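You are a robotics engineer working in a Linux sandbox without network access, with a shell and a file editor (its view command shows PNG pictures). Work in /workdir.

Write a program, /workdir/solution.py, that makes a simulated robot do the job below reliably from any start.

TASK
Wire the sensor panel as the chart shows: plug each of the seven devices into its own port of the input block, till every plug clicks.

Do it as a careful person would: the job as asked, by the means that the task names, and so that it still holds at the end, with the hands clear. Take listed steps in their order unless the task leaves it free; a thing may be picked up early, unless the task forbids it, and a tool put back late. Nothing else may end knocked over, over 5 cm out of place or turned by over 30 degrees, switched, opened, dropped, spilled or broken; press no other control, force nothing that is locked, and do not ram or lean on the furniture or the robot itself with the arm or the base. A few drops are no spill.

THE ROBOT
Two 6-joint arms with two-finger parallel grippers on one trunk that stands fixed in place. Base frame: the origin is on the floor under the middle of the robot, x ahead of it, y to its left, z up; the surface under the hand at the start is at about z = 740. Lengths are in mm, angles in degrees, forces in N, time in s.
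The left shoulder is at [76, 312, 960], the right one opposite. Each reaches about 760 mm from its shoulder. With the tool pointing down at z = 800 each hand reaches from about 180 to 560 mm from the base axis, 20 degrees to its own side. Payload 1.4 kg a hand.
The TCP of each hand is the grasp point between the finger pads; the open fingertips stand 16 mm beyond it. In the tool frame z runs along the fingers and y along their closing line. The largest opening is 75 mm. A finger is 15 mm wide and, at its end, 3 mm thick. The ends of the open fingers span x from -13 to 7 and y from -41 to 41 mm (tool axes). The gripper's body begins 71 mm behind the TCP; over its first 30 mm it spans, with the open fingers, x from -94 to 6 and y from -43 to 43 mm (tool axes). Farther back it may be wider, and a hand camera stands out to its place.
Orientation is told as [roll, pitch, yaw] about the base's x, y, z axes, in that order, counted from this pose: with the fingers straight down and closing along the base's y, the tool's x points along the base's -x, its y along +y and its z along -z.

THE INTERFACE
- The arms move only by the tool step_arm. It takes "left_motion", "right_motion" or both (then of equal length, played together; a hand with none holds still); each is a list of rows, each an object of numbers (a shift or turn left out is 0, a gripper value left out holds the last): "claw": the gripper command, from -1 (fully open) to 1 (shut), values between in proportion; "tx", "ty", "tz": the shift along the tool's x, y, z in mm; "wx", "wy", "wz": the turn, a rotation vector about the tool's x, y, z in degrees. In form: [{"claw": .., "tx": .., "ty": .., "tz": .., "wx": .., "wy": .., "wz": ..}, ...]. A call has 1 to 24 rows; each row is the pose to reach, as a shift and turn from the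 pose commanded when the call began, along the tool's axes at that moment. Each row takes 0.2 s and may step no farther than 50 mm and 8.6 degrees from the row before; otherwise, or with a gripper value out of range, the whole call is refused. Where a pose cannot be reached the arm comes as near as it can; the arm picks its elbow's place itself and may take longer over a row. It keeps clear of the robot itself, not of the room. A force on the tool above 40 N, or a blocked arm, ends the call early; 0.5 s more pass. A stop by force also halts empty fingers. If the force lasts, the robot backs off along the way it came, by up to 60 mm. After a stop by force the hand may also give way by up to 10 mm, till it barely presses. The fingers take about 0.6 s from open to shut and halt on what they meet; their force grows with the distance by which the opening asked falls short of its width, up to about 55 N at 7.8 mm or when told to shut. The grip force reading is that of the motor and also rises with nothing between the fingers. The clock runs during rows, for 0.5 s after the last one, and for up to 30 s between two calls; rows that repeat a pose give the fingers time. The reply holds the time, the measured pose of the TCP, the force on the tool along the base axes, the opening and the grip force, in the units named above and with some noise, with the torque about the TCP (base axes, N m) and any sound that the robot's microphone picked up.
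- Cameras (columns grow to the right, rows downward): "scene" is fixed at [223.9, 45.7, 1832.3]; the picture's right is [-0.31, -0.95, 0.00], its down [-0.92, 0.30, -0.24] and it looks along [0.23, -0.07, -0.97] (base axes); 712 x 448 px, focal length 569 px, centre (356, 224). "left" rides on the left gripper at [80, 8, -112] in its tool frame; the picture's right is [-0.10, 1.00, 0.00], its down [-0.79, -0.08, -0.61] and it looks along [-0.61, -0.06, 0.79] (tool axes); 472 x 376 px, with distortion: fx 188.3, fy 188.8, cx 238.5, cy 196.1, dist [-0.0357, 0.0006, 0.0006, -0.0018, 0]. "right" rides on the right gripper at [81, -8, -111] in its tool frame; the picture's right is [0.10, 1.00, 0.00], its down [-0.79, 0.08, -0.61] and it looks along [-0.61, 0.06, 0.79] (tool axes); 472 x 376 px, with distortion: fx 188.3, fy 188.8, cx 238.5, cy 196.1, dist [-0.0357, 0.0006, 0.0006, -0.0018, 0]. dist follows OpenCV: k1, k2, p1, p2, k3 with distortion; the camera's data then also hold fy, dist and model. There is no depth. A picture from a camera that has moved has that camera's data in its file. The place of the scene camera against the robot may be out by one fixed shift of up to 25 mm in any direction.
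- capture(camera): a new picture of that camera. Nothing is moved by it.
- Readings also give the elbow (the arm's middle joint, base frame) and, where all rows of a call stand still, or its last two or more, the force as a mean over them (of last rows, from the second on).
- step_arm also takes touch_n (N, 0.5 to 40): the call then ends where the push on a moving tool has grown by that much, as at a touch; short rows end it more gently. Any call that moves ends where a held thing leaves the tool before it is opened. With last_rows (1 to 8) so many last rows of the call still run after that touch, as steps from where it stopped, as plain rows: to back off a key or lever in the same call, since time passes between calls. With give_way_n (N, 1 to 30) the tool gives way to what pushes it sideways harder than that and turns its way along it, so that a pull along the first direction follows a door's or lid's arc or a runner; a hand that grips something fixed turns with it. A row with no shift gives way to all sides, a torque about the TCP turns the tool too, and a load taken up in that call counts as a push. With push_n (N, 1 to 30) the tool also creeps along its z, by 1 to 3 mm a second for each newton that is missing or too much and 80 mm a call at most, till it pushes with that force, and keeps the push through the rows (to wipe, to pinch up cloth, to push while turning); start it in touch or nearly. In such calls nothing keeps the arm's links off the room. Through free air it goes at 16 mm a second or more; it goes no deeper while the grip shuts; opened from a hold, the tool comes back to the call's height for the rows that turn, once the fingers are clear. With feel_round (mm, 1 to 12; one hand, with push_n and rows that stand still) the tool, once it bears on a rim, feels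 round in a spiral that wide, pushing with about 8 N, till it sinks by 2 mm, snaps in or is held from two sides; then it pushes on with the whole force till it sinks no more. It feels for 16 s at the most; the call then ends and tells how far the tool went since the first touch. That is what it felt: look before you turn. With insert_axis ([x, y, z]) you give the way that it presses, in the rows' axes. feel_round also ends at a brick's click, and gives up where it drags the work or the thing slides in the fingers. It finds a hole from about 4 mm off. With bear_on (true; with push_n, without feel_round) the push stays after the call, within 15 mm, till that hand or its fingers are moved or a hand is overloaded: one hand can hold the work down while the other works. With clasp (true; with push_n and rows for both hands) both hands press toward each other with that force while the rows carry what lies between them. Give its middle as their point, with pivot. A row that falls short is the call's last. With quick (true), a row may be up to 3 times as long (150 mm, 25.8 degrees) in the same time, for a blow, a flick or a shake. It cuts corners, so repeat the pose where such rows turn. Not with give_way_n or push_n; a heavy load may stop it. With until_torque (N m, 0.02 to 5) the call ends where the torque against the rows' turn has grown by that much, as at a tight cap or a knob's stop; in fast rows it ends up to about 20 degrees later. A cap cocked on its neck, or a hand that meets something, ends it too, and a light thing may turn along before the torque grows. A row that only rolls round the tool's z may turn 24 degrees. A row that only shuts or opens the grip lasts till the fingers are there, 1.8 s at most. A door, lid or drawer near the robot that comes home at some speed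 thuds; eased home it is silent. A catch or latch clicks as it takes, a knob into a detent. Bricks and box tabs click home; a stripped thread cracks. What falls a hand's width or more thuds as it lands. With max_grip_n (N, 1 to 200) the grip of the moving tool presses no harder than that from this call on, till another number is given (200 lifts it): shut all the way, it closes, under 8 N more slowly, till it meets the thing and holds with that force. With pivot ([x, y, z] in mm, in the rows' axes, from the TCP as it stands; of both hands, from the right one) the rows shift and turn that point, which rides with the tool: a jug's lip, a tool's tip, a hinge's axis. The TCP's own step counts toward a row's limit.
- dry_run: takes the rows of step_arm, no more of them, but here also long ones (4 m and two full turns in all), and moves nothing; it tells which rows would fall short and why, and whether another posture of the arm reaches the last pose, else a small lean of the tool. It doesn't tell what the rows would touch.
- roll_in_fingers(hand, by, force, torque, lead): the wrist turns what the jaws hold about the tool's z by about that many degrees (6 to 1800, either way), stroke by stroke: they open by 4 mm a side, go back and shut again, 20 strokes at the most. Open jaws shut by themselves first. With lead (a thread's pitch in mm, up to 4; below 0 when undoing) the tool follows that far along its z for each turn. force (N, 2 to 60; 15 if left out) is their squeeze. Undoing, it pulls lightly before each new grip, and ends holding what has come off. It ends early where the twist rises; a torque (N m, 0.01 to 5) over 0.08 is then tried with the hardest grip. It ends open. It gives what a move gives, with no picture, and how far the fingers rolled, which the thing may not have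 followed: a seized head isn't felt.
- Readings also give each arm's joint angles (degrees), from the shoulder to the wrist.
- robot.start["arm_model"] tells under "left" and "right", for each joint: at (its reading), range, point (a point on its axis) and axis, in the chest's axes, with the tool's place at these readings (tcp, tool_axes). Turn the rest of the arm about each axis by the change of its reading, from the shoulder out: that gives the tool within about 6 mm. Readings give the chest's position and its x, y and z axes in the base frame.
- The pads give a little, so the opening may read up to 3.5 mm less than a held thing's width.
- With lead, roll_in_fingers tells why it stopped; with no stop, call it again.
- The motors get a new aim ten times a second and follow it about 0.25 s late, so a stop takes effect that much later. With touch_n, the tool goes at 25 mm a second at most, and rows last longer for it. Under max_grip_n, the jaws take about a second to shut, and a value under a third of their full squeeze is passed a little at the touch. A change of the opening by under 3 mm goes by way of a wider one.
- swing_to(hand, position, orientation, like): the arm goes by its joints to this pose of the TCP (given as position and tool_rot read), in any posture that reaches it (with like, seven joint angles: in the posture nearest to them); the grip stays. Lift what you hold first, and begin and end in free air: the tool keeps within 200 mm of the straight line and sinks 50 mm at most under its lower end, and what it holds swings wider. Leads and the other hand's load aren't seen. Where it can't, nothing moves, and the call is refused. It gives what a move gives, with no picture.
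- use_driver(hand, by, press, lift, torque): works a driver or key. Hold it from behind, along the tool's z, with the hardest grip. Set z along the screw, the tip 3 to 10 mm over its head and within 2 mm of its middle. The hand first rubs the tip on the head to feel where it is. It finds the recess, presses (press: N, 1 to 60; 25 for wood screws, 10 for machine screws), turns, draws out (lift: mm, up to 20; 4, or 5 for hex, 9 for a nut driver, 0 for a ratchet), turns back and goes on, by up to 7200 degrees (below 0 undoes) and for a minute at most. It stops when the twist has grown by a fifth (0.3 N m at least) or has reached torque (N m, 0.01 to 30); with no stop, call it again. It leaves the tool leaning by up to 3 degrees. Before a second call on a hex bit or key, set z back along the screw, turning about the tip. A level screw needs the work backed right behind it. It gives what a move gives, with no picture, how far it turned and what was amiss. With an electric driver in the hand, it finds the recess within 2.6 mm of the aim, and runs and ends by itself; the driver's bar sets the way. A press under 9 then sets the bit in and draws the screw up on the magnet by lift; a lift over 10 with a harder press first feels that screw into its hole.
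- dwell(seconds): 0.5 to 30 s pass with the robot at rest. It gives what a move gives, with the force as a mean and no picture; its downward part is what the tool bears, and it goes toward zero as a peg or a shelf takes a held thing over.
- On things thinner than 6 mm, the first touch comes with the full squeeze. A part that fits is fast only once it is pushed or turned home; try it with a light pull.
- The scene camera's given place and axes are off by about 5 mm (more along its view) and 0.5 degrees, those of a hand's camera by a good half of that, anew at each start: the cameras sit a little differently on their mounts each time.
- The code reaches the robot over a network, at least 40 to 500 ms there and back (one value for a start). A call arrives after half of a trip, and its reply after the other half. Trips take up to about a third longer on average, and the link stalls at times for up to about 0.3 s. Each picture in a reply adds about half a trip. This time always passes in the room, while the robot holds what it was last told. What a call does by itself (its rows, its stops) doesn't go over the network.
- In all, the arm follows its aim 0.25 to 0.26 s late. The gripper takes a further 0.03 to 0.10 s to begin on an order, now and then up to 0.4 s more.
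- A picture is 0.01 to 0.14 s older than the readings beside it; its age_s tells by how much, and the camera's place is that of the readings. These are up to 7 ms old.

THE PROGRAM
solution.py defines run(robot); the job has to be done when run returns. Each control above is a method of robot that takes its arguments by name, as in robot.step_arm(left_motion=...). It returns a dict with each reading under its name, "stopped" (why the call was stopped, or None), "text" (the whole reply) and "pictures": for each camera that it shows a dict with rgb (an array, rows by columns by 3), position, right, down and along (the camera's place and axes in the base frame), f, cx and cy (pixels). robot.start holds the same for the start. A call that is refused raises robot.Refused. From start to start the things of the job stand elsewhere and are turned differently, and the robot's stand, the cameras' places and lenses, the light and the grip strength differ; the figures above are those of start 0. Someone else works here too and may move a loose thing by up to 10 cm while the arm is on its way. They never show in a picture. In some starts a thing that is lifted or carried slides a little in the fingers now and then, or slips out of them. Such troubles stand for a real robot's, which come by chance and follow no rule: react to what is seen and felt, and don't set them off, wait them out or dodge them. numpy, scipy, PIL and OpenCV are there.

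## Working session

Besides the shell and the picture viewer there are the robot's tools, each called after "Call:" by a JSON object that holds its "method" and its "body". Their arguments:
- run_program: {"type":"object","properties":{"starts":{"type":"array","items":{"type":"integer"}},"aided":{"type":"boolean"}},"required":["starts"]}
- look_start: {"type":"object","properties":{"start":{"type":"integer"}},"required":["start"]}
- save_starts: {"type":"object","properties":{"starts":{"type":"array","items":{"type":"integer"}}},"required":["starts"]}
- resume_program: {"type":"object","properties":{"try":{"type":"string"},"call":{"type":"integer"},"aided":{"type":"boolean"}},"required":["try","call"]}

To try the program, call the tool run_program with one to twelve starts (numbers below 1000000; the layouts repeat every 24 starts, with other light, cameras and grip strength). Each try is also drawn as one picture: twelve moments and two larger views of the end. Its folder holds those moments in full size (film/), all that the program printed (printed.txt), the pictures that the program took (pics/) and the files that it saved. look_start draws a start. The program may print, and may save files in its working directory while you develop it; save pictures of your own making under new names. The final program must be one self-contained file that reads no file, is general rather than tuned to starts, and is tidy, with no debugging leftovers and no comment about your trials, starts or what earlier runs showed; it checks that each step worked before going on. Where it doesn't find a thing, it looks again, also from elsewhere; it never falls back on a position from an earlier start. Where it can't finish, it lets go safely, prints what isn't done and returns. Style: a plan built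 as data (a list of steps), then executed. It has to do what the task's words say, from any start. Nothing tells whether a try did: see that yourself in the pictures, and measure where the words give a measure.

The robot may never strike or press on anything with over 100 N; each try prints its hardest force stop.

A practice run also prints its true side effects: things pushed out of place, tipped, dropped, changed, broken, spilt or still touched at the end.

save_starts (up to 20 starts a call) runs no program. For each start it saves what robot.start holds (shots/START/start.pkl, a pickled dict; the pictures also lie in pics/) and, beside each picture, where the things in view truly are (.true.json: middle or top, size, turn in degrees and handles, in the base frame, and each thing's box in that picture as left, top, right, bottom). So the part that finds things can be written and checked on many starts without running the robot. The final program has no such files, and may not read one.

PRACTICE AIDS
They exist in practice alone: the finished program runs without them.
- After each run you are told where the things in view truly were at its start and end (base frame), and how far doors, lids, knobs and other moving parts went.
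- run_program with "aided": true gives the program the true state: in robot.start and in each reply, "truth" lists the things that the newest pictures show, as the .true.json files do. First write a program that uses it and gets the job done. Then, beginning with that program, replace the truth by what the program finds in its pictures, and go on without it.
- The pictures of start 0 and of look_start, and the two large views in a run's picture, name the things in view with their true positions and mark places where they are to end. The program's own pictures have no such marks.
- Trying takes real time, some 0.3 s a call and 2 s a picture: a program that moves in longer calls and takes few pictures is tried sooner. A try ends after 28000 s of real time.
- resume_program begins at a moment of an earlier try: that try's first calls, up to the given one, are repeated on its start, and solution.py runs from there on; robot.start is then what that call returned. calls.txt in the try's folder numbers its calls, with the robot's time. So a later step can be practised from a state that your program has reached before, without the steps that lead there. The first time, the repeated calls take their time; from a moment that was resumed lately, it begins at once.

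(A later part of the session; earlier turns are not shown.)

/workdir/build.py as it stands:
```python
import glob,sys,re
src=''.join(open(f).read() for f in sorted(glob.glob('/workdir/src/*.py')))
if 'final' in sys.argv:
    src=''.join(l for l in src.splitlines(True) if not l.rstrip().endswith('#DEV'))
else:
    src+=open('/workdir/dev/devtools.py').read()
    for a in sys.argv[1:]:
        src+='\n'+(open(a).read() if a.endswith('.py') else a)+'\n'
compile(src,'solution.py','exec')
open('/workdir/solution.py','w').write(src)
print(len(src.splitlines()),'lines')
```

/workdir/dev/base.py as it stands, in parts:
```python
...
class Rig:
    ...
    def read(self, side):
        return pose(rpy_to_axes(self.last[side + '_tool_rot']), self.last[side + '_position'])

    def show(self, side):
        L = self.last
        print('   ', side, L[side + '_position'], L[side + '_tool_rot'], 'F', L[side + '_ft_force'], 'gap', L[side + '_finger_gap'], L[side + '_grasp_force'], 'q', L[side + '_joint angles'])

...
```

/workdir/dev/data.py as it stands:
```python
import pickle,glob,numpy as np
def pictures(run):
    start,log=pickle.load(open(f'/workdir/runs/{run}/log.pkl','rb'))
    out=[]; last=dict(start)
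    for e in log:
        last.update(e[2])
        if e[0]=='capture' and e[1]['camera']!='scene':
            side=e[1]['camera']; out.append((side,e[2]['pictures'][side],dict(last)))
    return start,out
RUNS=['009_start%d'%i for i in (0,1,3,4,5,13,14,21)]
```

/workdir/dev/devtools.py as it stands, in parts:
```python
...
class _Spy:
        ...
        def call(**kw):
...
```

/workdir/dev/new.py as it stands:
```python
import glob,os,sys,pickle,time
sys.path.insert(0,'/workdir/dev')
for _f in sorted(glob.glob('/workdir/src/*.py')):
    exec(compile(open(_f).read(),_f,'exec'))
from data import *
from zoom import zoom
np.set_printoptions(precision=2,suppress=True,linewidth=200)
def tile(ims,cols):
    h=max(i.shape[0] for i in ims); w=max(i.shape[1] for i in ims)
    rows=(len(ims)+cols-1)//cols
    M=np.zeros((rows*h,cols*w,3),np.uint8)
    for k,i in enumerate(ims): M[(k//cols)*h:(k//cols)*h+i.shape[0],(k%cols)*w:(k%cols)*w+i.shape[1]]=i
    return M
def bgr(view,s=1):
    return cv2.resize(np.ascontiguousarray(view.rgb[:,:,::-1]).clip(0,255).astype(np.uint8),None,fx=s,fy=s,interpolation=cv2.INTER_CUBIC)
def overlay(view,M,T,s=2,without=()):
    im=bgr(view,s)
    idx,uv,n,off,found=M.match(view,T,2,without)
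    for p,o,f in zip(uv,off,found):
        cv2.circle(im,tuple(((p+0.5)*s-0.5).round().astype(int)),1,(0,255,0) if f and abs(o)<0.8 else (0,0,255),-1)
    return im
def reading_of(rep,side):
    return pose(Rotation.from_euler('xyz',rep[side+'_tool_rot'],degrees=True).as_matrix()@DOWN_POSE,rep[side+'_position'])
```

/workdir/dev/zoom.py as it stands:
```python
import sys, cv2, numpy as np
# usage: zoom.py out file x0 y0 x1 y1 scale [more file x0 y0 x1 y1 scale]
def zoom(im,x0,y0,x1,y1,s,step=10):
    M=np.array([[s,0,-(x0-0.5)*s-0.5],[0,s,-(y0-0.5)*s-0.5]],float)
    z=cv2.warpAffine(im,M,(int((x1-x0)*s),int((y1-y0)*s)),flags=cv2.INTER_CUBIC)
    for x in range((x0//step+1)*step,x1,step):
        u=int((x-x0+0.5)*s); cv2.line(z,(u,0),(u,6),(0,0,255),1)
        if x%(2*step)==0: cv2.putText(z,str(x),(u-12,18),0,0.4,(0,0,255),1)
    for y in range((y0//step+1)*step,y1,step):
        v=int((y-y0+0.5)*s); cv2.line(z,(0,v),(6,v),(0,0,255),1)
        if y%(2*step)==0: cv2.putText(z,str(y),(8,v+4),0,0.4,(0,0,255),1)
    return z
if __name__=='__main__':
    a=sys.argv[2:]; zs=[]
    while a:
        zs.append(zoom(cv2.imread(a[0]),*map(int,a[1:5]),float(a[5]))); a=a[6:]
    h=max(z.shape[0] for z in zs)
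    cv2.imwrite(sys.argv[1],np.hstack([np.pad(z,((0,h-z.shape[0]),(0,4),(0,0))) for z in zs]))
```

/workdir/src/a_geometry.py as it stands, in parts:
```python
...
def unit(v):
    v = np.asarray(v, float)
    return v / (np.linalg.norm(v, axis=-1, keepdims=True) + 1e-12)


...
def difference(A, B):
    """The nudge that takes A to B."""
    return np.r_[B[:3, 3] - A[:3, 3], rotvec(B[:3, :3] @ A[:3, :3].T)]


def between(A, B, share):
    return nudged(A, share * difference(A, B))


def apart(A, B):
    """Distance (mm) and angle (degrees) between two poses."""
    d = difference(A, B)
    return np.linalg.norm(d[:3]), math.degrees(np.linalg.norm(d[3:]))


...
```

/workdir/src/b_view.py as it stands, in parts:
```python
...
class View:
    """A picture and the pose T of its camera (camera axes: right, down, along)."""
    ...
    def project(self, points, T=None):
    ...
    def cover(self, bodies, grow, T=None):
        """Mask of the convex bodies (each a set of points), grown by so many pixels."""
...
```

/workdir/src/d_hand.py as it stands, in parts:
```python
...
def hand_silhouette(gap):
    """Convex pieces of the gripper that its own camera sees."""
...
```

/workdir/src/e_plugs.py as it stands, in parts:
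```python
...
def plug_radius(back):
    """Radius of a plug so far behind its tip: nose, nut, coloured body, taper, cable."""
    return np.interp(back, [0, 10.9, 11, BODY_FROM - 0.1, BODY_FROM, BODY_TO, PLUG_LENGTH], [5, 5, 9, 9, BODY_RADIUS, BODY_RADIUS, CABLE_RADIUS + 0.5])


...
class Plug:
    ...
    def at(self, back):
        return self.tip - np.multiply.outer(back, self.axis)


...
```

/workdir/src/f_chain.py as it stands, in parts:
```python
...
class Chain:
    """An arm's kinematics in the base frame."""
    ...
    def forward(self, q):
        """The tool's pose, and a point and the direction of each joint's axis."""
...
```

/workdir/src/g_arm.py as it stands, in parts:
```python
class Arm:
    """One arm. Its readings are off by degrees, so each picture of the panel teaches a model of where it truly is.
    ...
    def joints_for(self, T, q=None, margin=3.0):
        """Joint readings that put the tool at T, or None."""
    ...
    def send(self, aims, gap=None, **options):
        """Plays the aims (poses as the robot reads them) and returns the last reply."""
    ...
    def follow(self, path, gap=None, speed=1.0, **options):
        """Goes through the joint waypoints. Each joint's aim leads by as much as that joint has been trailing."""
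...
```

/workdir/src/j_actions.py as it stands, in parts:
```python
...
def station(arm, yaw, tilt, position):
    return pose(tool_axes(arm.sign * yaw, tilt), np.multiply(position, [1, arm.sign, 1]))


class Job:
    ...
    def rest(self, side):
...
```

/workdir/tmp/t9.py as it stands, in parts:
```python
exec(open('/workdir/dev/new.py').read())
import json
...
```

```bash
cd /workdir; cut -c1-260 runs/010_start16/trace.txt | head -120
```

```text
#0 t0 c1 === STEP rest ['left']
#0 t0 c1 === STEP rest ['right']
#0 t0 c1 === STEP find_panel ['left']
#2 t3 c2 first lock 0.8699731903485255 [484.5  18.  751.3]
#3 t3 c2 look left share 0.87 surprise [ 10.1 -18.2  -3.7   3.3   1.9   0.1]
#5 t7 c2 look left share 0.81 surprise [-3.3  0.3 -4.3 -0.3 -0.   0.1]
#7 t11 c2 look left share 0.82 surprise [ 3.7 -0.5  2.7 -0.   0.9  0.3]
#9 t14 c3 look left share 0.71 surprise [ 3.4 -1.4  1.6 -0.7  0.3 -0.6]
#9 t14 c3 fingers [(0.97, ([-2.2,  1.8,  0.7])), (0.9, ([-2.1,  1.8,  0.1])), (0.93, ([-2. ,  1.8,  0.7])), (0.91, ([-2.2,  1.8,  1.1]))]
#9 t14 c3 === STEP rest ['left']
#10 t18 c3 === STEP find_panel ['right']
#12 t21 c3 first lock 0.9056 [484.9  32.6 740.2]
#13 t21 c4 look right share 0.90 surprise [ 8.8 -3.3  1.5  0.6  1.6 -0. ]
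#15 t25 c4 look right share 0.89 surprise [ 0.6 -2.6 -1.8 -0.2 -0.1  0.4]
#17 t30 c4 look right share 0.87 surprise [ 3.9 -0.7  1.2 -0.5  0.5 -0.3]
#19 t32 c4 look right share 0.76 surprise [ 1.   2.2 -1.8  0.1  0.4  0.3]
#19 t32 c4 fingers [(0.95, ([0.2, 2. , 0.7])), (0.96, ([0.2, 2. , 0.8])), (0.92, ([0.2, 1.9, 0.7])), (0.97, ([0.2, 2. , 0.7]))]
#19 t32 c4 === STEP rest ['right']
#20 t36 c5 === STEP plug_in ['NETWORK', 'NET']
#22 t39 c5 look left share 0.75 surprise [-2.3 -0.9  1.4 -0.2  0.  -0.2]
#24 t43 c5 look left share 0.88 surprise [ 0.5  -0.91  0.29 -0.23 -0.38  0.08]
#26 t46 c5 look left share 0.94 surprise [ 1.8 -0.4  0.4 -0.1 -0.1  0.1]
#26 t46 c6 route cost 1.8 length 0.8
#29 t55 c6 look left share 0.73 surprise [ 0.9 -1.   1.3 -0.1 -0.2  0.1]
#29 t55 c9 survey [(0, 'g', 0.55, ([112., 280.,   8.]), -97, 5), (1, 'g', 0.52, ([154., 276.,   8.]), -97, 4)] {(0, 1): 0.43, (1, 0): 0.43}
#29 t55 c10 choice 0 -1 (([63.,  8., 10.]), 1.2)
#29 t55 c11 choice 1 -1 (([63.,  8., 20.]), 2.8)
#29 t55 c12 route cost 3.6 length 2.6
#32 t69 c12 look left share 0.78 surprise [ 1.6  0.6  0.4  0.1  0.2 -0.1]
#32 t69 c12 close [-0.21  0.41  0.04] [-0.11 -0.99  0.08] 0.63 0.62
#32 t69 c13 grip [63.  8.  0.] 1.1
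#34 t72 c13 look left share 0.53 surprise [ 3.6 -0.3 -0.4  0.  -0.4  1.1]
#34 t72 c13 close [ 0.04 -0.19  0.15] [-0.11 -0.99  0.08] 0.45 -0.22
#34 t72 c13 SETBACK NETWORK the plug is not where it was
#36 t76 c15 route cost 3.3 length 2.7
#39 t85 c15 look left share 0.76 surprise [ 0.56  0.1   0.58 -0.03 -0.13 -0.  ]
#39 t85 c15 route cost 1.8 length 0.9
#42 t93 c16 look left share 0.96 surprise [ 0.75  0.14 -0.6  -0.09  0.14  0.1 ]
#44 t96 c16 look left share 0.88 surprise [-0.76 -0.03 -0.32 -0.1  -0.27 -0.  ]
#46 t100 c16 look left share 0.74 surprise [-0.5  0.3  1.7  0.3  0.1 -0. ]
#46 t100 c19 survey [(0, 'g', 0.55, ([104., 280.,   8.]), -102, 5), (1, 'g', 0.53, ([155., 277.,   8.]), -96, 4)] {(0, 1): 0.46, (1, 0): 0.45}
#46 t100 c20 choice 0 -1 (([63.,  8., 10.]), 1.4)
#46 t100 c21 choice 1 -1 (([63.,  8., 20.]), 3.1)
#48 t110 c21 look left share 0.74 surprise [-1.1 -0.9 -0.2 -0.1  0.5 -0.2]
#48 t110 c21 close [-0.1   0.43 -0.06] [-0.19 -0.98  0.08] 0.63 0.62
#48 t110 c22 grip [59.  8. 10.] 1.2
#50 t113 c22 look left share 0.59 surprise [ 0.1   0.22  0.63 -0.07  0.1   0.04]
#50 t113 c22 close [-0.3 -1.1  0.5] [-0.21 -0.97  0.16] 0.67 0.63
#50 t113 c23 grip [63.  0. 20.] 3.7
#52 t118 c23 settle [-3.6 -2.  -0.3 -0.7  0.9 -0.1]
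#53 t119 c23 settle [11.   4.4  9.4  0.6 -3.4  0.2]
#53 t119 c23 SETBACK NETWORK the fingers do not get down beside the plug
#54 t120 c23   call step_arm left F [10.7, 4.2, -1.7] gap 31.9  ['stops so far: 1, the hardest at 40 N', 'stopped in row 2 (left hand): the force on the tool passed its limit at 40 N (the readings are from after the stop); the commanded pose is now the mea']
#55 t122 c23   call step_arm left F [11.3, 3.9, -3.1] gap 31.9  ['stops so far: 1, the hardest at 40 N']
#55 t122 c24 route cost 3.9 length 2.8
#56 t129 c24   call step_arm left F [12.6, 1.5, 2.2] gap 0.0  ['stops so far: 1, the hardest at 40 N']
#57 t132 c24   call step_arm left F [7.8, -1.3, 2.5] gap 0.0  ['stops so far: 1, the hardest at 40 N']
#58 t132 c25 look left share 0.73 surprise [-1.1 -0.6 -0.6  0.   0.2  0.1]
#58 t132 c25 route cost 1.9 length 0.8
#59 t139 c25   call step_arm left F [-7.9, -1.9, -0.7] gap 0.0  ['stops so far: 1, the hardest at 40 N']
#60 t140 c25   call step_arm left F [-13.9, -3.0, -2.5] gap 0.0  ['stops so far: 1, the hardest at 40 N']
#61 t140 c26 look left share 0.94 surprise [ 0.7  -0.21 -0.71 -0.06  0.1   0.03]
#62 t143 c26   call step_arm left F [7.8, 1.8, 1.7] gap 0.0  ['stops so far: 1, the hardest at 40 N']
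#63 t143 c26 look left share 0.89 surprise [-0.57 -0.58 -0.87 -0.22  0.28 -0.02]
#64 t148 c26   call step_arm left F [6.3, -2.4, 1.9] gap 0.0  ['stops so far: 1, the hardest at 40 N']
#65 t148 c26 look left share 0.72 surprise [-1.1  0.   0.8  0.2  0.4  0.1]
#65 t148 c29 survey [(0, 'g', 0.49, ([125., 160.,   8.]), -116, 7), (1, 'g', 0.55, ([ 80., 214.,   8.]), -116, 7)] {(0, 1): 0.28, (1, 0): 0.29}
#65 t148 c30 choice 0 -1 (([63.,  8., 28.]), 15.8)
#65 t148 c30 choice 1 -1 (([63.,  0., 20.]), 2.1)
#66 t157 c30   call step_arm left F [-14.5, -3.9, 1.0] gap 31.9  ['stops so far: 1, the hardest at 40 N']
#67 t157 c31 look left share 0.87 surprise [-3.2 -2.1 -1.6 -0.4  0.6 -0.2]
#67 t157 c31 close [ 0.   -0.69  0.04] [-0.42 -0.9   0.13] 0.64 0.64
#67 t157 c31 grip [63.  0. 20.] 2.1
#68 t160 c31   call step_arm left F [-13.0, -3.9, 3.4] gap 31.9  ['stops so far: 1, the hardest at 40 N']
#69 t160 c31 look left share 0.81 surprise [-1.2 -1.4  0.5 -0.5  0.3 -0.1]
#69 t160 c32 close [-0.31 -0.51  0.29] [-0.42 -0.89  0.18] 0.68 0.62
#69 t160 c32 grip [63.  0. 28.] 10.9
#70 t163 c32   call step_arm left F [13.6, 5.1, -3.0] gap 32.4  ['stops so far: 1, the hardest at 40 N']
#71 t164 c32   call step_arm left F [-11.4, -2.5, 2.3] gap 32.2  ['stops so far: 1, the hardest at 40 N']
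#71 t164 c33 settle [ 1.8  0.   2.6  0.2 -1.   0. ]
#72 t165 c33   call step_arm left F [-14.3, -5.4, 2.4] gap 32.2  ['stops so far: 1, the hardest at 40 N']
#72 t165 c33 settle [ 2.9  1.7  5.3  0.4 -1.1  0.2]
#72 t165 c33 SETBACK NETWORK the fingers do not get down beside the plug
#73 t167 c33   call step_arm left F [-14.6, -5.2, 3.1] gap 32.2  ['stops so far: 1, the hardest at 40 N']
#74 t168 c33   call step_arm left F [7.6, 2.2, -2.9] gap 32.2  ['stops so far: 1, the hardest at 40 N']
#74 t168 c34 route cost 4.4 length 2.7
#75 t175 c34   call step_arm left F [11.7, 0.1, 2.4] gap 0.1  ['stops so far: 1, the hardest at 40 N']
#76 t178 c34   call step_arm left F [2.2, -0.2, 0.0] gap 0.1  ['stops so far: 1, the hardest at 40 N']
#77 t178 c34 look left share 0.73 surprise [ 0.1  -0.35 -0.39 -0.09  0.04  0.06]
#77 t178 c35 route cost 1.9 length 0.8
#78 t185 c35   call step_arm left F [-7.4, -2.1, -1.2] gap 0.1  ['stops so far: 1, the hardest at 40 N']
#79 t186 c35   call step_arm left F [-12.7, -3.2, -1.7] gap 0.1  ['stops so far: 1, the hardest at 40 N']
#80 t186 c35 look left share 0.91 surprise [ 0.73 -0.03 -0.12 -0.05 -0.04 -0.05]
#81 t189 c35   call step_arm left F [6.9, 1.1, 0.3] gap 0.1  ['stops so far: 1, the hardest at 40 N']
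#82 t189 c35 look left share 0.90 surprise [-0.2  0.1 -1.  -0.1  0.1  0.1]
#83 t194 c36   call step_arm left F [5.4, -1.8, 2.1] gap 0.1  ['stops so far: 1, the hardest at 40 N']
#84 t194 c36 look left share 0.73 surprise [-1.   0.5  1.3  0.2  0.2  0. ]
#84 t194 c39 survey [(0, 'g', 0.54, ([ 80., 212.,   8.]), -126, 8), (1, 'g', 0.54, ([123., 155.,   9.]), -123, 9)] {(0, 1): 0.5, (1, 0): 0.52}
#84 t194 c40 choice 0 -1 (([63.,  8., 28.]), 22.4)
#84 t194 c41 choice 1 -1 None
#85 t204 c41   call step_arm left F [1.7, 0.7, 2.8] gap 31.9  ['stops so far: 1, the hardest at 40 N']
#86 t204 c41 look left share 0.78 surprise [ 0.53 -0.21  0.28 -0.19  0.33 -0.08]
#86 t204 c41 close [ 0.07 -0.6   0.06] [-0.56 -0.82  0.14] 0.61 0.56
#86 t204 c43 grip [63.  8. 28.] 25.4
#87 t208 c43   call step_arm left F [0.9, -1.2, 2.9] gap 31.9  ['stops so far: 1, the hardest at 40 N']
#88 t208 c43 look left share 0.70 surprise [ 1.   1.   1.5 -0.2  0.1  0. ]
#88 t208 c43 close [-0.2   0.03  0.14] [-0.56 -0.81  0.17] 0.65 0.57
#88 t208 c44 grip [63.  8. 28.] 37.0
#89 t211 c44   call step_arm left F [-10.2, -4.3, 3.4] gap 31.9  ['stops so far: 1, the hardest at 40 N']
#90 t212 c44   call step_arm left F [-11.8, -3.3, 2.6] gap 31.9  ['stops so far: 1, the hardest at 40 N']
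#90 t212 c44 settle [ 3.3 -0.1  8.3  0.4 -1.4 -0.1]
#91 t213 c44   call step_arm left F [-9.4, -4.3, 1.6] gap 31.9  ['stops so far: 1, the hardest at 40 N']
#91 t213 c44 settle [ 3.6  0.1  8.6  0.5 -1.4 -0. ]
#91 t213 c44 SETBACK NETWORK the fingers do not get down beside the plug
#92 t215 c44   call step_arm left F [-14.1, -5.5, 2.9] gap 31.9  ['stops so far: 1, the hardest at 40 N']
#93 t216 c45   call step_arm left F [11.9, 3.8, -2.5] gap 31.9  ['stops so far: 1, the hardest at 40 N']
#93 t216 c45 === STEP plug_in ['NET', 'NETWORK']
#93 t216 c46 route cost 4.4 length 2.7
#94 t224 c46   call step_arm left F [11.6, 1.1, 1.9] gap 0.1  ['stops so far: 1, the hardest at 40 N']
#95 t226 c46   call step_arm left F [3.9, -0.2, 1.8] gap 0.1  ['stops so far: 1, the hardest at 40 N']
```

```bash
cd /workdir; cat >> dev/new.py <<'E'
def load(run):
    f=open(glob.glob(f'/workdir/runs/{run}*/views.pkl')[0] if '_' in run else run,'rb'); views={}; scenes={}
    while True:
        try: k,d=pickle.load(f)
        except Exception: break
        (views if k=='view' else scenes)[d['call']]=d
    return views,scenes
def mkview(d):
    T=d['told']
    v=View(dict(rgb=d['rgb'],f=d['focus'][0],fy=d['focus'][1],cx=d['centre'][0],cy=d['centre'][1],dist=d['dist'],right=T[:3,0],down=T[:3,1],along=T[:3,2],position=T[:3,3]))
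    v.T=d['T']; v.blind=v.cover(hand_silhouette(d['gap']),2,d['mount']); v.table_level=d['level']; v.call=d['call']; v.locked=d['locked']
    return v
def mkarm(sc):
    a=Arm.__new__(Arm); vars(a).update(sc['arm']); a.chain=Chain.__new__(Chain); vars(a.chain).update(sc['chain']); return a
def draw_plug(im,v,p,s,col=(0,0,255)):
    toward=v.T[:3,3]-p.at(30); side=unit(np.cross(p.axis,toward))
    b=np.array([0,10.9,11,21.9,22,40,54]); r=plug_radius(b)
    P=np.vstack([p.at(b)+r[:,None]*side,(p.at(b)-r[:,None]*side)[::-1]])
    cv2.polylines(im,[np.round(((v.project(P)+.5)*s-.5)*8).astype(np.int32)],True,col,1,cv2.LINE_AA,3)
def draw_path(im,v,P,s,col=(255,0,255)):
    for u in v.project(P): cv2.circle(im,tuple(np.round((u+.5)*s-.5).astype(int).tolist()),1,col,-1)
def note(*a): pass
def keep(*a): pass
E
cat > dev/show.py <<'E'
# show.py run scale cols call...   (call may be sN for the survey ending at N)
exec(open('/workdir/dev/new.py').read())
run,s,cols=sys.argv[1],float(sys.argv[2]),int(sys.argv[3])
views,scenes=load(run); ims=[]
for a in sys.argv[4:]:
    sc=scenes[int(a[1:])] if a[0]=='s' else None
    for c in (sc['views'] if sc else [int(a)]):
        v=mkview(views[c]); im=bgr(v,s)
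        if im.mean()<70: im=np.clip(im*(70/im.mean()),0,255).astype(np.uint8)
        if sc:
            for i,p in enumerate(sc['plugs']):
                draw_plug(im,v,Plug(*p),s); cv2.putText(im,str(i),tuple((v.project(p[1]+8*p[2])*s).astype(int).tolist()),0,0.45,(255,255,255),1)
            for P in sc['cables']: draw_path(im,v,P,s)
            for P in sc['arches'].values(): draw_path(im,v,P[::2],s,(255,255,0))
        im=im[:int(300*s)]
        cv2.putText(im,str(c),(4,16),0,0.55,(0,255,255),2); ims.append(im)
cv2.imwrite('/workdir/tmp/a.png',tile(ims,cols))
E
python3 dev/show.py 010_start16 1 3 s29 32 34 48 50 58
```

```text
(no output)
```

View /workdir/tmp/a.png

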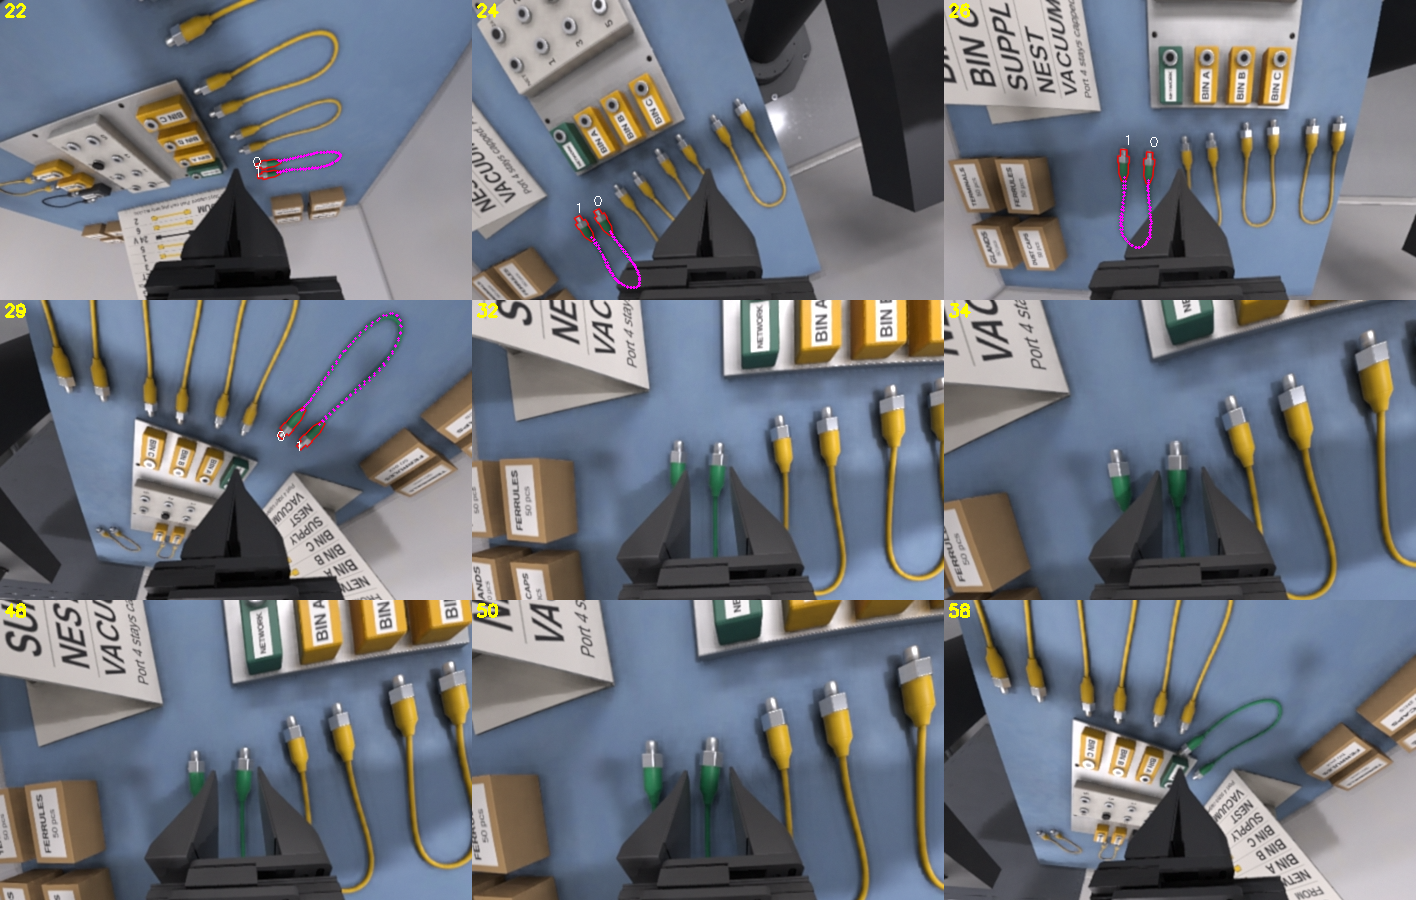

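```bash
cd /workdir; cat > dev/exp7.py <<'E'
def _run(robot):
    job = Job(robot)
    job.rest('left'); job.rest('right')
    arm = job.arms['left']; log = []
    for name, place in [('far', (100, -27, (115, 300, 90))), ('near', (90, -30, (-120, 250, 90))), ('ins', (-15, 60, (40, 60, 150)))]:
        q0 = arm.joints_for(station(arm, *place), arm.rest)
        arm.follow([q0])
        for k, n in [(0, 3), (.5, 2), (1, 2), (1.5, 2), (2, 2), (2.3, 2), (2.3, 8), (1.5, 2), (1, 2), (.5, 2), (0, 2), (-.4, 2), (-.8, 2), (-1.2, 2), (-1.6, 2), (-2.4, 2), (0.5, 2), (1, 2), (-2.4, 2), (2.3, 2)]:
            a = q0 + k * np.array([0.4, 1, 1, 1, 1, 1])
            arm.send([arm.chain.forward(a)[0]] * n)
            note(name, k, 'q-q0', np.round(arm.q - q0, 2).tolist(), 'trail', np.round(arm.trail, 2).tolist())
        note(name, q0, arm.load(q0))
E
python3 build.py dev/exp7.py
```

```text
1341 lines
```

Call:
{"method": "run_program", "body": {"starts": [16]}}

```text
start 16: the program crashed; ended at 25 s after 18 calls; force stops 0; side effects: none; picture: runs/011_start16/film.png
truly, at the start (base frame, mm): green lead middle [617.0, 403.0, 743.0]; green plug middle [629.0, 307.0, 748.0], turned -3.0 degrees; green plug middle [587.0, 311.0, 748.0], turned -3.0 degrees; yellow lead middle [492.0, 379.0, 743.0]; yellow plug middle [524.0, 288.0, 748.0], turned 9.0 degrees; yellow plug middle [483.0, 283.0, 748.0], turned 9.0 degrees; yellow lead middle [397.0, 358.0, 743.0]; yellow plug middle [429.0, 267.0, 748.0], turned 9.0 degrees; yellow plug middle [388.0, 262.0, 748.0], turned 9.0 degrees; yellow lead middle [295.0, 350.0, 743.0]; yellow plug middle [327.0, 259.0, 748.0], turned 9.0 degrees; yellow plug middle [285.0, 254.0, 748.0], turned 9.0 degrees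; black lead middle [582.0, -289.0, 743.0]; black plug middle [595.0, -193.0, 748.0], turned 7.0 degrees; black plug middle [553.0, -197.0, 748.0], turned 7.0 degrees; yellow lead middle [491.0, -307.0, 743.0]
truly, at the end (base frame, mm): green lead middle [617.0, 403.0, 743.0]; green plug middle [629.0, 307.0, 748.0], turned -3.0 degrees; green plug middle [587.0, 311.0, 748.0], turned -3.0 degrees; yellow lead middle [492.0, 379.0, 743.0]; yellow plug middle [524.0, 288.0, 748.0], turned 9.0 degrees; yellow plug middle [483.0, 283.0, 748.0], turned 9.0 degrees; yellow lead middle [397.0, 358.0, 743.0]; yellow plug middle [429.0, 267.0, 748.0], turned 9.0 degrees; yellow plug middle [388.0, 262.0, 748.0], turned 9.0 degrees; yellow lead middle [295.0, 350.0, 743.0]; yellow plug middle [327.0, 259.0, 748.0], turned 9.0 degrees; yellow plug middle [285.0, 254.0, 748.0], turned 9.0 degrees; black lead middle [582.0, -289.0, 743.0]; black plug middle [595.0, -193.0, 748.0], turned 7.0 degrees; black plug middle [553.0, -197.0, 748.0], turned 7.0 degrees; yellow lead middle [491.0, -307.0, 743.0]
Traceback (most recent call last):
  File "solution.py", line 1324, in run
    _run(_Spy(robot))
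    ~~~~^^^^^^^^^^^^^
  File "solution.py", line 1338, in _run
    arm.send([arm.chain.forward(a)[0]] * n)
    ~~~~~~~~^^^^^^^^^^^^^^^^^^^^^^^^^^^^^^^
  File "solution.py", line 762, in send
    reply = self.robot.step_arm(**{self.side + '_motion': rows}, **options)
  File "solution.py", line 1306, in call
    r = getattr(self._robot, name)(**kw)
Refused: row 1 steps farther than a row can; nothing moved
```

```bash
cd /workdir; cut -d' ' -f4- runs/011_start16/trace.txt | tr -d ','
```

```text
far 0 q-q0 [0.05 0.36 -0.42 0.05 0.0 0.05] trail [-0.05 -0.36 0.42 -0.05 -0.0 -0.05]
far 0.5 q-q0 [0.19 0.51 -0.48 0.22 0.01 0.05] trail [0.01 -0.02 1.0 0.28 0.49 0.44]
far 1 q-q0 [0.18 0.74 -0.18 0.66 0.26 0.05] trail [0.22 0.26 1.18 0.34 0.74 0.95]
far 1.5 q-q0 [0.26 0.7 0.18 1.46 0.57 0.53] trail [0.34 0.8 1.32 0.04 0.93 0.97]
far 2 q-q0 [0.46 0.93 1.69 1.65 1.31 1.44] trail [0.34 1.06 0.32 0.35 0.69 0.56]
far 2.3 q-q0 [0.5 0.78 2.1 1.43 1.6 1.59] trail [0.42 1.52 0.21 0.87 0.7 0.71]
far 2.3 q-q0 [0.52 0.87 1.99 1.54 1.6 1.56] trail [0.4 1.43 0.31 0.76 0.7 0.74]
far 1.5 q-q0 [0.51 0.92 1.78 1.58 1.52 1.42] trail [0.09 0.57 -0.27 -0.09 -0.02 0.08]
far 1 q-q0 [0.4 0.73 1.79 1.43 1.42 1.36] trail [-0.0 0.26 -0.77 -0.44 -0.42 -0.36]
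far 0.5 q-q0 [0.25 0.53 1.05 1.19 1.43 1.38] trail [-0.05 -0.05 -0.52 -0.7 -0.92 -0.88]
far 0 q-q0 [0.2 0.41 1.06 0.65 0.97 0.59] trail [-0.2 -0.41 -1.06 -0.65 -0.97 -0.59]
far -0.4 q-q0 [0.15 0.38 0.24 0.44 0.84 0.39] trail [-0.31 -0.78 -0.63 -0.84 -1.24 -0.79]
far -0.8 q-q0 [0.09 0.37 -0.15 -0.23 0.3 -0.01] trail [-0.41 -1.17 -0.65 -0.57 -1.1 -0.79]
far -1.2 q-q0 [-0.12 0.29 -0.46 -0.5 -0.24 -0.42] trail [-0.36 -1.49 -0.73 -0.7 -0.96 -0.78]
far -1.6 q-q0 [-0.16 0.16 -0.52 -0.76 -0.38 -0.79] trail [-0.48 -1.76 -1.07 -0.85 -1.22 -0.81]
far -2.4 q-q0 [-0.51 -0.09 -1.4 -1.53 -1.2 -1.51] trail [-0.45 -2.31 -0.98 -0.88 -1.2 -0.89]
Traceback (most recent call last):
"solution.py" line 1324 in run
 _run(_Spy(robot))
 ~~~~^^^^^^^^^^^^^
"solution.py" line 1338 in _run
 arm.send([arm.chain.forward(a)[0]] * n)
 ~~~~~~~~^^^^^^^^^^^^^^^^^^^^^^^^^^^^^^^
"solution.py" line 762 in send
 reply = self.robot.step_arm(**{self.side + '_motion': rows} **options)
"solution.py" line 1306 in call
 r = getattr(self._robot name)(**kw)
        ~~~~~~~~~~~~^^
steps farther than a row can; nothing moved
```

```bash
cd /workdir; cat > dev/exp7.py <<'E'
def _run(robot):
    job = Job(robot)
    job.rest('left'); job.rest('right')
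    arm = job.arms['left']; log = []
    rng = np.random.default_rng(0)
    def raw(qs, hold=1):
        aims, last = [], arm.aim
        for a in qs:
            A = arm.chain.forward(a)[0]
            mm, deg = apart(last, A); n = math.ceil(max(mm / 48, deg / 8.3, 1e-6))
            aims += [between(last, A, (i + 1) / n) for i in range(n)]; last = A
        arm.send(aims + [last] * hold)
    for name, place in [('far', (100, -27, (115, 300, 90))), ('near', (90, -30, (-120, 250, 90))), ('ins', (-15, 60, (40, 60, 150))), ('ins2', (-60, 60, (-40, 128, 150)))]:
        G = station(arm, *place)
        q0 = arm.joints_for(G, arm.rest)
        arm.follow([q0])
        load = arm.load(q0)
        band = np.array([0.4, 0.5 + 0.13 * abs(load[1]), 1, .8, 1, .8])
        for mode in ('fast', 'slow', 'dither', 'dither2'):
            for k in range(5):
                d = rng.choice([-1, 1], 6) * rng.uniform(1, 2, 6) * [0.5, 1, 1, 1, 1, 1]
                raw([q0 - d - band * np.sign(d)])
                before = arm.q
                if mode == 'fast': qs = [q0 - 0.5 * d + band * np.sign(d), q0 + band * np.sign(d)]
                if mode == 'slow': qs = [q0 - s * d + band * np.sign(d) for s in np.linspace(1, 0, 8)]
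                if mode == 'dither': qs = [q0 + band * np.sign(d) * a * (-1) ** i for i, a in enumerate(np.linspace(2.0, 0.6, 12))] + [q0]
                if mode == 'dither2': qs = [q0 + band * np.sign(d) * a * (-1) ** (i // 2) for i, a in enumerate(np.linspace(1.6, 0.6, 16))] + [q0]
                raw(qs)
                e = difference(arm.chain.forward(q0)[0], arm.reading)
                log.append((name, mode, q0, load, band, d, before, arm.q, e))
    _pickle.dump(log, open('log.pkl', 'wb'))
E
python3 build.py dev/exp7.py
```

```text
1360 lines
```

Call:
{"method": "run_program", "body": {"starts": [16,3]}}

```text
start 16: the program ran to its end; ended at 386 s after 170 calls; force stops 0; side effects: none; picture: runs/012_start16/film.png
truly, at the start (base frame, mm): green lead middle [617.0, 403.0, 743.0]; green plug middle [629.0, 307.0, 748.0], turned -3.0 degrees; green plug middle [587.0, 311.0, 748.0], turned -3.0 degrees; yellow lead middle [492.0, 379.0, 743.0]; yellow plug middle [524.0, 288.0, 748.0], turned 9.0 degrees; yellow plug middle [483.0, 283.0, 748.0], turned 9.0 degrees; yellow lead middle [397.0, 358.0, 743.0]; yellow plug middle [429.0, 267.0, 748.0], turned 9.0 degrees; yellow plug middle [388.0, 262.0, 748.0], turned 9.0 degrees; yellow lead middle [295.0, 350.0, 743.0]; yellow plug middle [327.0, 259.0, 748.0], turned 9.0 degrees; yellow plug middle [285.0, 254.0, 748.0], turned 9.0 degrees; black lead middle [582.0, -289.0, 743.0]; black plug middle [595.0, -193.0, 748.0], turned 7.0 degrees; black plug middle [553.0, -197.0, 748.0], turned 7.0 degrees; yellow lead middle [491.0, -307.0, 743.0]
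truly, at the end (base frame, mm): green lead middle [617.0, 403.0, 743.0]; green plug middle [629.0, 307.0, 748.0], turned -3.0 degrees; green plug middle [587.0, 311.0, 748.0], turned -3.0 degrees; yellow lead middle [492.0, 379.0, 743.0]; yellow plug middle [524.0, 288.0, 748.0], turned 9.0 degrees; yellow plug middle [483.0, 283.0, 748.0], turned 9.0 degrees; yellow lead middle [397.0, 358.0, 743.0]; yellow plug middle [429.0, 267.0, 748.0], turned 9.0 degrees; yellow plug middle [388.0, 262.0, 748.0], turned 9.0 degrees; yellow lead middle [295.0, 350.0, 743.0]; yellow plug middle [327.0, 259.0, 748.0], turned 9.0 degrees; yellow plug middle [285.0, 254.0, 748.0], turned 9.0 degrees; black lead middle [582.0, -289.0, 743.0]; black plug middle [595.0, -193.0, 748.0], turned 7.0 degrees; black plug middle [553.0, -197.0, 748.0], turned 7.0 degrees; yellow lead middle [491.0, -307.0, 743.0]

start 3: the program ran to its end; ended at 353 s after 170 calls; force stops 0; side effects: none; picture: runs/012_start3/film.png
truly, at the start (base frame, mm): green lead middle [605.0, 287.0, 743.0]; green plug middle [603.0, 190.0, 748.0], turned -12.0 degrees; green plug middle [562.0, 201.0, 748.0], turned -12.0 degrees; yellow lead middle [487.0, 368.0, 743.0]; yellow plug middle [522.0, 278.0, 748.0], turned 11.0 degrees; yellow plug middle [481.0, 271.0, 748.0], turned 11.0 degrees; yellow lead middle [362.0, 233.0, 743.0]; yellow plug middle [359.0, 151.0, 748.0], turned 9.0 degrees; yellow plug middle [318.0, 145.0, 748.0], turned 10.0 degrees; yellow lead middle [312.0, 374.0, 743.0]; yellow plug middle [353.0, 286.0, 748.0], turned 14.0 degrees; yellow plug middle [312.0, 277.0, 748.0], turned 14.0 degrees; black lead middle [617.0, -352.0, 743.0]; black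 plug middle [617.0, -256.0, 748.0], turned 15.0 degrees; black plug middle [576.0, -265.0, 748.0], turned 15.0 degrees; yellow lead middle [491.0, -357.0, 743.0]
truly, at the end (base frame, mm): green lead middle [605.0, 287.0, 743.0]; green plug middle [603.0, 190.0, 748.0], turned -12.0 degrees; green plug middle [562.0, 201.0, 748.0], turned -12.0 degrees; yellow lead middle [487.0, 368.0, 743.0]; yellow plug middle [522.0, 278.0, 748.0], turned 11.0 degrees; yellow plug middle [481.0, 271.0, 748.0], turned 11.0 degrees; yellow lead middle [362.0, 233.0, 743.0]; yellow plug middle [359.0, 151.0, 748.0], turned 9.0 degrees; yellow plug middle [318.0, 145.0, 748.0], turned 10.0 degrees; yellow lead middle [312.0, 374.0, 743.0]; yellow plug middle [353.0, 286.0, 748.0], turned 14.0 degrees; yellow plug middle [312.0, 277.0, 748.0], turned 14.0 degrees; black lead middle [617.0, -352.0, 743.0]; black plug middle [617.0, -256.0, 748.0], turned 15.0 degrees; black plug middle [576.0, -265.0, 748.0], turned 15.0 degrees; yellow lead middle [491.0, -357.0, 743.0]
```

```bash
cd /workdir; cat > tmp/t.py <<'E'
import pickle,numpy as np,itertools
np.set_printoptions(precision=2,suppress=True,linewidth=200)
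for r in ('012_start16','012_start3'):
    log=pickle.load(open(f'/workdir/runs/{r}/log.pkl','rb'))
    for (n,m),g in itertools.groupby(log,lambda e:e[:2]):
        g=list(g); dq=np.array([e[7]-e[2] for e in g]); s=np.sign([e[5] for e in g]); e=np.array([x[8][:3] for x in g])
        if m=='fast': print(n,'q',g[0][2],'load',g[0][3],'band',g[0][4])
        print('  %-8s'%m,'mean',dq.mean(0),'sd',dq.std(0),'signed',((dq-dq.mean(0))*s).mean(0),'mm',e.mean(0),e.std(0))
E
python3 tmp/t.py
```

```text
far q [-12.88  65.42  46.9   69.14  63.03  86.78] load [ 0.   13.21  5.32  0.18  0.36 -0.  ] band [0.4  2.22 1.   0.8  1.   0.8 ]
  fast     mean [ 0.08  0.7  -0.26  0.05  0.16  0.1 ] sd [0.08 0.79 0.22 0.27 0.05 0.12] signed [0.04 0.76 0.06 0.04 0.03 0.  ] mm [-0.74 -0.52 -5.12] [2.23 0.75 6.08]
  slow     mean [-0.    0.16 -0.07 -0.02  0.14 -0.  ] sd [0.08 0.34 0.68 0.49 0.13 0.16] signed [-0.03  0.27  0.48  0.42  0.04  0.01] mm [-0.12  0.34 -1.34] [1.67 0.8  4.01]
  dither   mean [ 0.03  0.27  0.1  -0.06  0.29  0.07] sd [0.12 0.3  1.03 0.41 0.12 0.15] signed [-0.11 -0.16 -0.46  0.11 -0.06 -0.04] mm [-0.92  0.16 -3.22] [2.58 1.58 3.46]
  dither2  mean [ 0.02  0.42  0.56 -0.24  0.14  0.02] sd [0.06 0.38 0.41 0.2  0.05 0.09] signed [ 0.04  0.24 -0.09 -0.04 -0.01 -0.08] mm [-2.52 -0.46 -6.14] [1.5  0.73 4.07]
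near q [-14.31  22.5  126.32  39.3   61.02  73.59] load [ 0.    6.98  3.65 -0.02  0.37  0.  ] band [0.4  1.41 1.   0.8  1.   0.8 ]
  fast     mean [-0.02  0.51  0.21 -0.08  0.1   0.07] sd [0.05 0.3  0.15 0.27 0.14 0.11] signed [-0.02  0.22 -0.07  0.07  0.    0.04] mm [-2.2  -0.26 -2.86] [0.85 0.47 1.27]
  slow     mean [-0.02  0.11  0.32 -0.2   0.06  0.08] sd [0.09 0.23 0.26 0.12 0.06 0.08] signed [-0.05  0.16  0.23  0.01  0.02 -0.02] mm [-1.58 -0.2  -1.48] [1.31 0.38 1.06]
  dither   mean [ 0.04  0.18  0.24 -0.33  0.25  0.03] sd [0.14 0.23 0.28 0.36 0.29 0.35] signed [-0.13  0.   -0.2  -0.26 -0.28 -0.33] mm [-1.02  0.1  -2.04] [1.05 0.59 1.26]
  dither2  mean [ 0.08  0.17  0.23 -0.16  0.14 -0.05] sd [0.06 0.16 0.21 0.11 0.04 0.17] signed [-0.    0.09  0.07 -0.03 -0.01 -0.02] mm [-1.54 -0.42 -1.66] [0.77 0.38 0.34]
ins q [ 32.91  22.41 119.05 -20.2  105.45   9.18] load [ 0.    8.82  5.51  1.4  -0.07 -0.  ] band [0.4  1.65 1.   0.8  1.   0.8 ]
  fast     mean [ 0.05  0.21  0.25  0.29 -0.06  0.12] sd [0.07 0.44 0.19 0.37 0.28 0.1 ] signed [-0.04  0.42  0.12 -0.31  0.24 -0.07] mm [-2.38  0.68 -4.28] [1.12 1.38 3.8 ]
  slow     mean [ 0.09  0.28  0.42 -0.2  -0.04  0.11] sd [0.08 0.23 0.22 0.29 0.29 0.13] signed [-0.01  0.22 -0.11 -0.2   0.25  0.  ] mm [-2.22  0.24 -4.5 ] [0.76 0.9  1.71]
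  dither   mean [-0.02  0.17  0.48 -0.17 -0.05 -0.02] sd [0.08 0.31 0.17 0.2  0.07 0.24] signed [-0.04  0.05  0.05 -0.13  0.03 -0.15] mm [-1.98  1.3  -4.02] [0.87 1.34 2.67]
  dither2  mean [ 0.08  0.25  0.45 -0.11 -0.02  0.1 ] sd [0.08 0.13 0.13 0.07 0.11 0.06] signed [-0.02 -0.03  0.   -0.04  0.05 -0.03] mm [-2.46  0.62 -4.7 ] [0.78 0.35 1.14]
ins2 q [ 12.5    7.94 135.77 -13.2   50.33 -28.61] load [ 0.    6.39  5.19  1.21  0.22 -0.  ] band [0.4  1.33 1.   0.8  1.   0.8 ]
  fast     mean [-0.06  0.5   0.08  0.17 -0.05 -0.1 ] sd [0.12 0.33 0.19 0.22 0.12 0.11] signed [-0.03  0.22 -0.17 -0.15  0.08 -0.02] mm [-1.38  0.64 -3.98] [0.95 0.59 1.94]
  slow     mean [ 0.06  0.26  0.21 -0.01  0.05  0.02] sd [0.07 0.26 0.03 0.25 0.12 0.14] signed [ 0.02  0.26  0.   -0.21  0.08  0.05] mm [-1.58  0.08 -2.92] [0.59 0.53 1.11]
  dither   mean [ 0.05  0.17  0.29 -0.04  0.15  0.14] sd [0.17 0.27 0.29 0.34 0.12 0.22] signed [-0.11 -0.06 -0.06 -0.25 -0.06  0.  ] mm [-1.72  0.36 -2.82] [1.75 1.15 0.84]
  dither2  mean [ 0.07  0.24  0.33 -0.12  0.19  0.04] sd [0.06 0.16 0.17 0.24 0.12 0.05] signed [-0.05 -0.09  0.03  0.01 -0.01  0.02] mm [-1.74  0.38 -3.38] [0.16 0.44 0.46]
far q [-12.86  65.53  46.64  69.29  63.04  86.78] load [ 0.   13.22  5.32  0.18  0.36 -0.  ] band [0.4  2.22 1.   0.8  1.   0.8 ]
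  fast     mean [-0.05  0.34 -0.37  0.33  0.12  0.12] sd [0.09 0.42 1.15 0.42 0.15 0.2 ] signed [-0.09  0.06  0.65  0.21 -0.12  0.18] mm [-0.4   0.58 -1.48] [3.11 0.53 3.4 ]
  slow     mean [0.01 0.22 0.09 0.02 0.12 0.21] sd [0.07 0.44 0.64 0.35 0.15 0.08] signed [-0.05  0.43  0.57  0.27 -0.1   0.06] mm [-0.88 -0.04 -2.42] [2.62 0.24 4.87]
  dither   mean [ 0.05  0.24  0.72 -0.15  0.22  0.07] sd [0.09 0.83 0.81 0.44 0.18 0.22] signed [-0.08  0.04 -0.57  0.15 -0.12 -0.09] mm [-3.06 -0.64 -5.44] [1.83 0.68 4.43]
  dither2  mean [-0.03  0.    0.4  -0.12  0.16  0.04] sd [0.1  0.56 0.68 0.35 0.06 0.04] signed [-0.04 -0.06 -0.16  0.06 -0.02  0.03] mm [-1.3   0.32 -2.04] [1.94 0.94 2.26]
near q [-14.29  22.53 126.24  39.36  61.02  73.61] load [ 0.    6.99  3.66 -0.01  0.37 -0.  ] band [0.4  1.41 1.   0.8  1.   0.8 ]
  fast     mean [ 0.07  0.18  0.51 -0.13 -0.09  0.23] sd [0.3  0.25 0.33 0.26 0.05 0.39] signed [-0.03  0.1   0.21  0.02 -0.    0.12] mm [-3.   -1.32 -1.86] [2.02 1.67 1.25]
  slow     mean [0.04 0.01 0.28 0.08 0.2  0.04] sd [0.11 0.16 0.17 0.27 0.08 0.21] signed [-0.07  0.12  0.09  0.06 -0.05  0.16] mm [-2.24 -0.3  -1.06] [1.28 0.35 0.96]
  dither   mean [-0.01  0.2   0.09  0.03  0.16 -0.02] sd [0.15 0.36 0.07 0.12 0.38 0.37] signed [-0.12  0.    0.05 -0.07 -0.35 -0.34] mm [-1.22  0.12 -1.34] [0.56 0.4  0.8 ]
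  dither2  mean [-0.15  0.07  0.16  0.22  0.09 -0.06] sd [0.07 0.2  0.15 0.21 0.1  0.14] signed [-0.04  0.14  0.03 -0.02 -0.03 -0.04] mm [-1.84  0.44 -0.68] [0.9  0.37 0.63]
ins q [ 32.9   22.46 118.97 -20.16 105.44   9.17] load [ 0.    8.83  5.51  1.4  -0.07  0.  ] band [0.4  1.65 1.   0.8  1.   0.8 ]
  fast     mean [-0.03  0.17  0.15  0.33 -0.09 -0.07] sd [0.12 0.34 0.05 0.35 0.26 0.1 ] signed [ 0.06  0.33 -0.01 -0.31  0.21  0.01] mm [-1.64  1.14 -3.5 ] [1.03 1.11 3.33]
  slow     mean [-0.04  0.18  0.09  0.02 -0.23  0.25] sd [0.09 0.19 0.11 0.12 0.32 0.09] signed [-0.05  0.15  0.09 -0.05  0.31  0.  ] mm [-0.82 -0.08 -2.28] [0.71 0.73 1.73]
  dither   mean [ 0.   -0.04  0.22  0.25 -0.05  0.05] sd [0.11 0.44 0.27 0.16 0.19 0.12] signed [-0.04  0.16  0.03  0.04 -0.11 -0.1 ] mm [-1.64  0.84 -1.94] [1.19 0.93 2.21]
  dither2  mean [ 0.06  0.12  0.03  0.29 -0.14  0.06] sd [0.16 0.26 0.24 0.18 0.18 0.08] signed [-0.04  0.14  0.    0.09 -0.09 -0.03] mm [-1.36 -0.22 -2.14] [1.02 1.05 2.35]
ins2 q [ 12.49   7.99 135.7  -13.16  50.32 -28.63] load [0.   6.4  5.19 1.21 0.22 0.  ] band [0.4  1.33 1.   0.8  1.   0.8 ]
  fast     mean [-0.09  0.06  0.05  0.34  0.03 -0.01] sd [0.18 0.26 0.33 0.36 0.17 0.09] signed [-0.11  0.18  0.16 -0.31 -0.06  0.02] mm [-1.04  0.92 -1.5 ] [2.16 0.94 2.46]
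  slow     mean [-0.08  0.07  0.2   0.12 -0.06  0.17] sd [0.17 0.26 0.12 0.2  0.09 0.24] signed [-0.14  0.24  0.07 -0.11 -0.08  0.17] mm [-1.52  0.66 -1.82] [1.05 0.9  1.96]
  dither   mean [-0.01 -0.03  0.1   0.2   0.16  0.17] sd [0.26 0.22 0.11 0.49 0.21 0.2 ] signed [-0.01  0.09  0.06 -0.39 -0.13  0.  ] mm [-0.92  0.58 -1.  ] [1.37 1.62 1.66]
  dither2  mean [-0.02  0.01 -0.05  0.36 -0.04 -0.05] sd [0.07 0.17 0.25 0.11 0.11 0.06] signed [-0.06  0.04  0.06 -0.08  0.08 -0.01] mm [-0.76  0.2  -0.62] [1.56 0.24 1.05]
```

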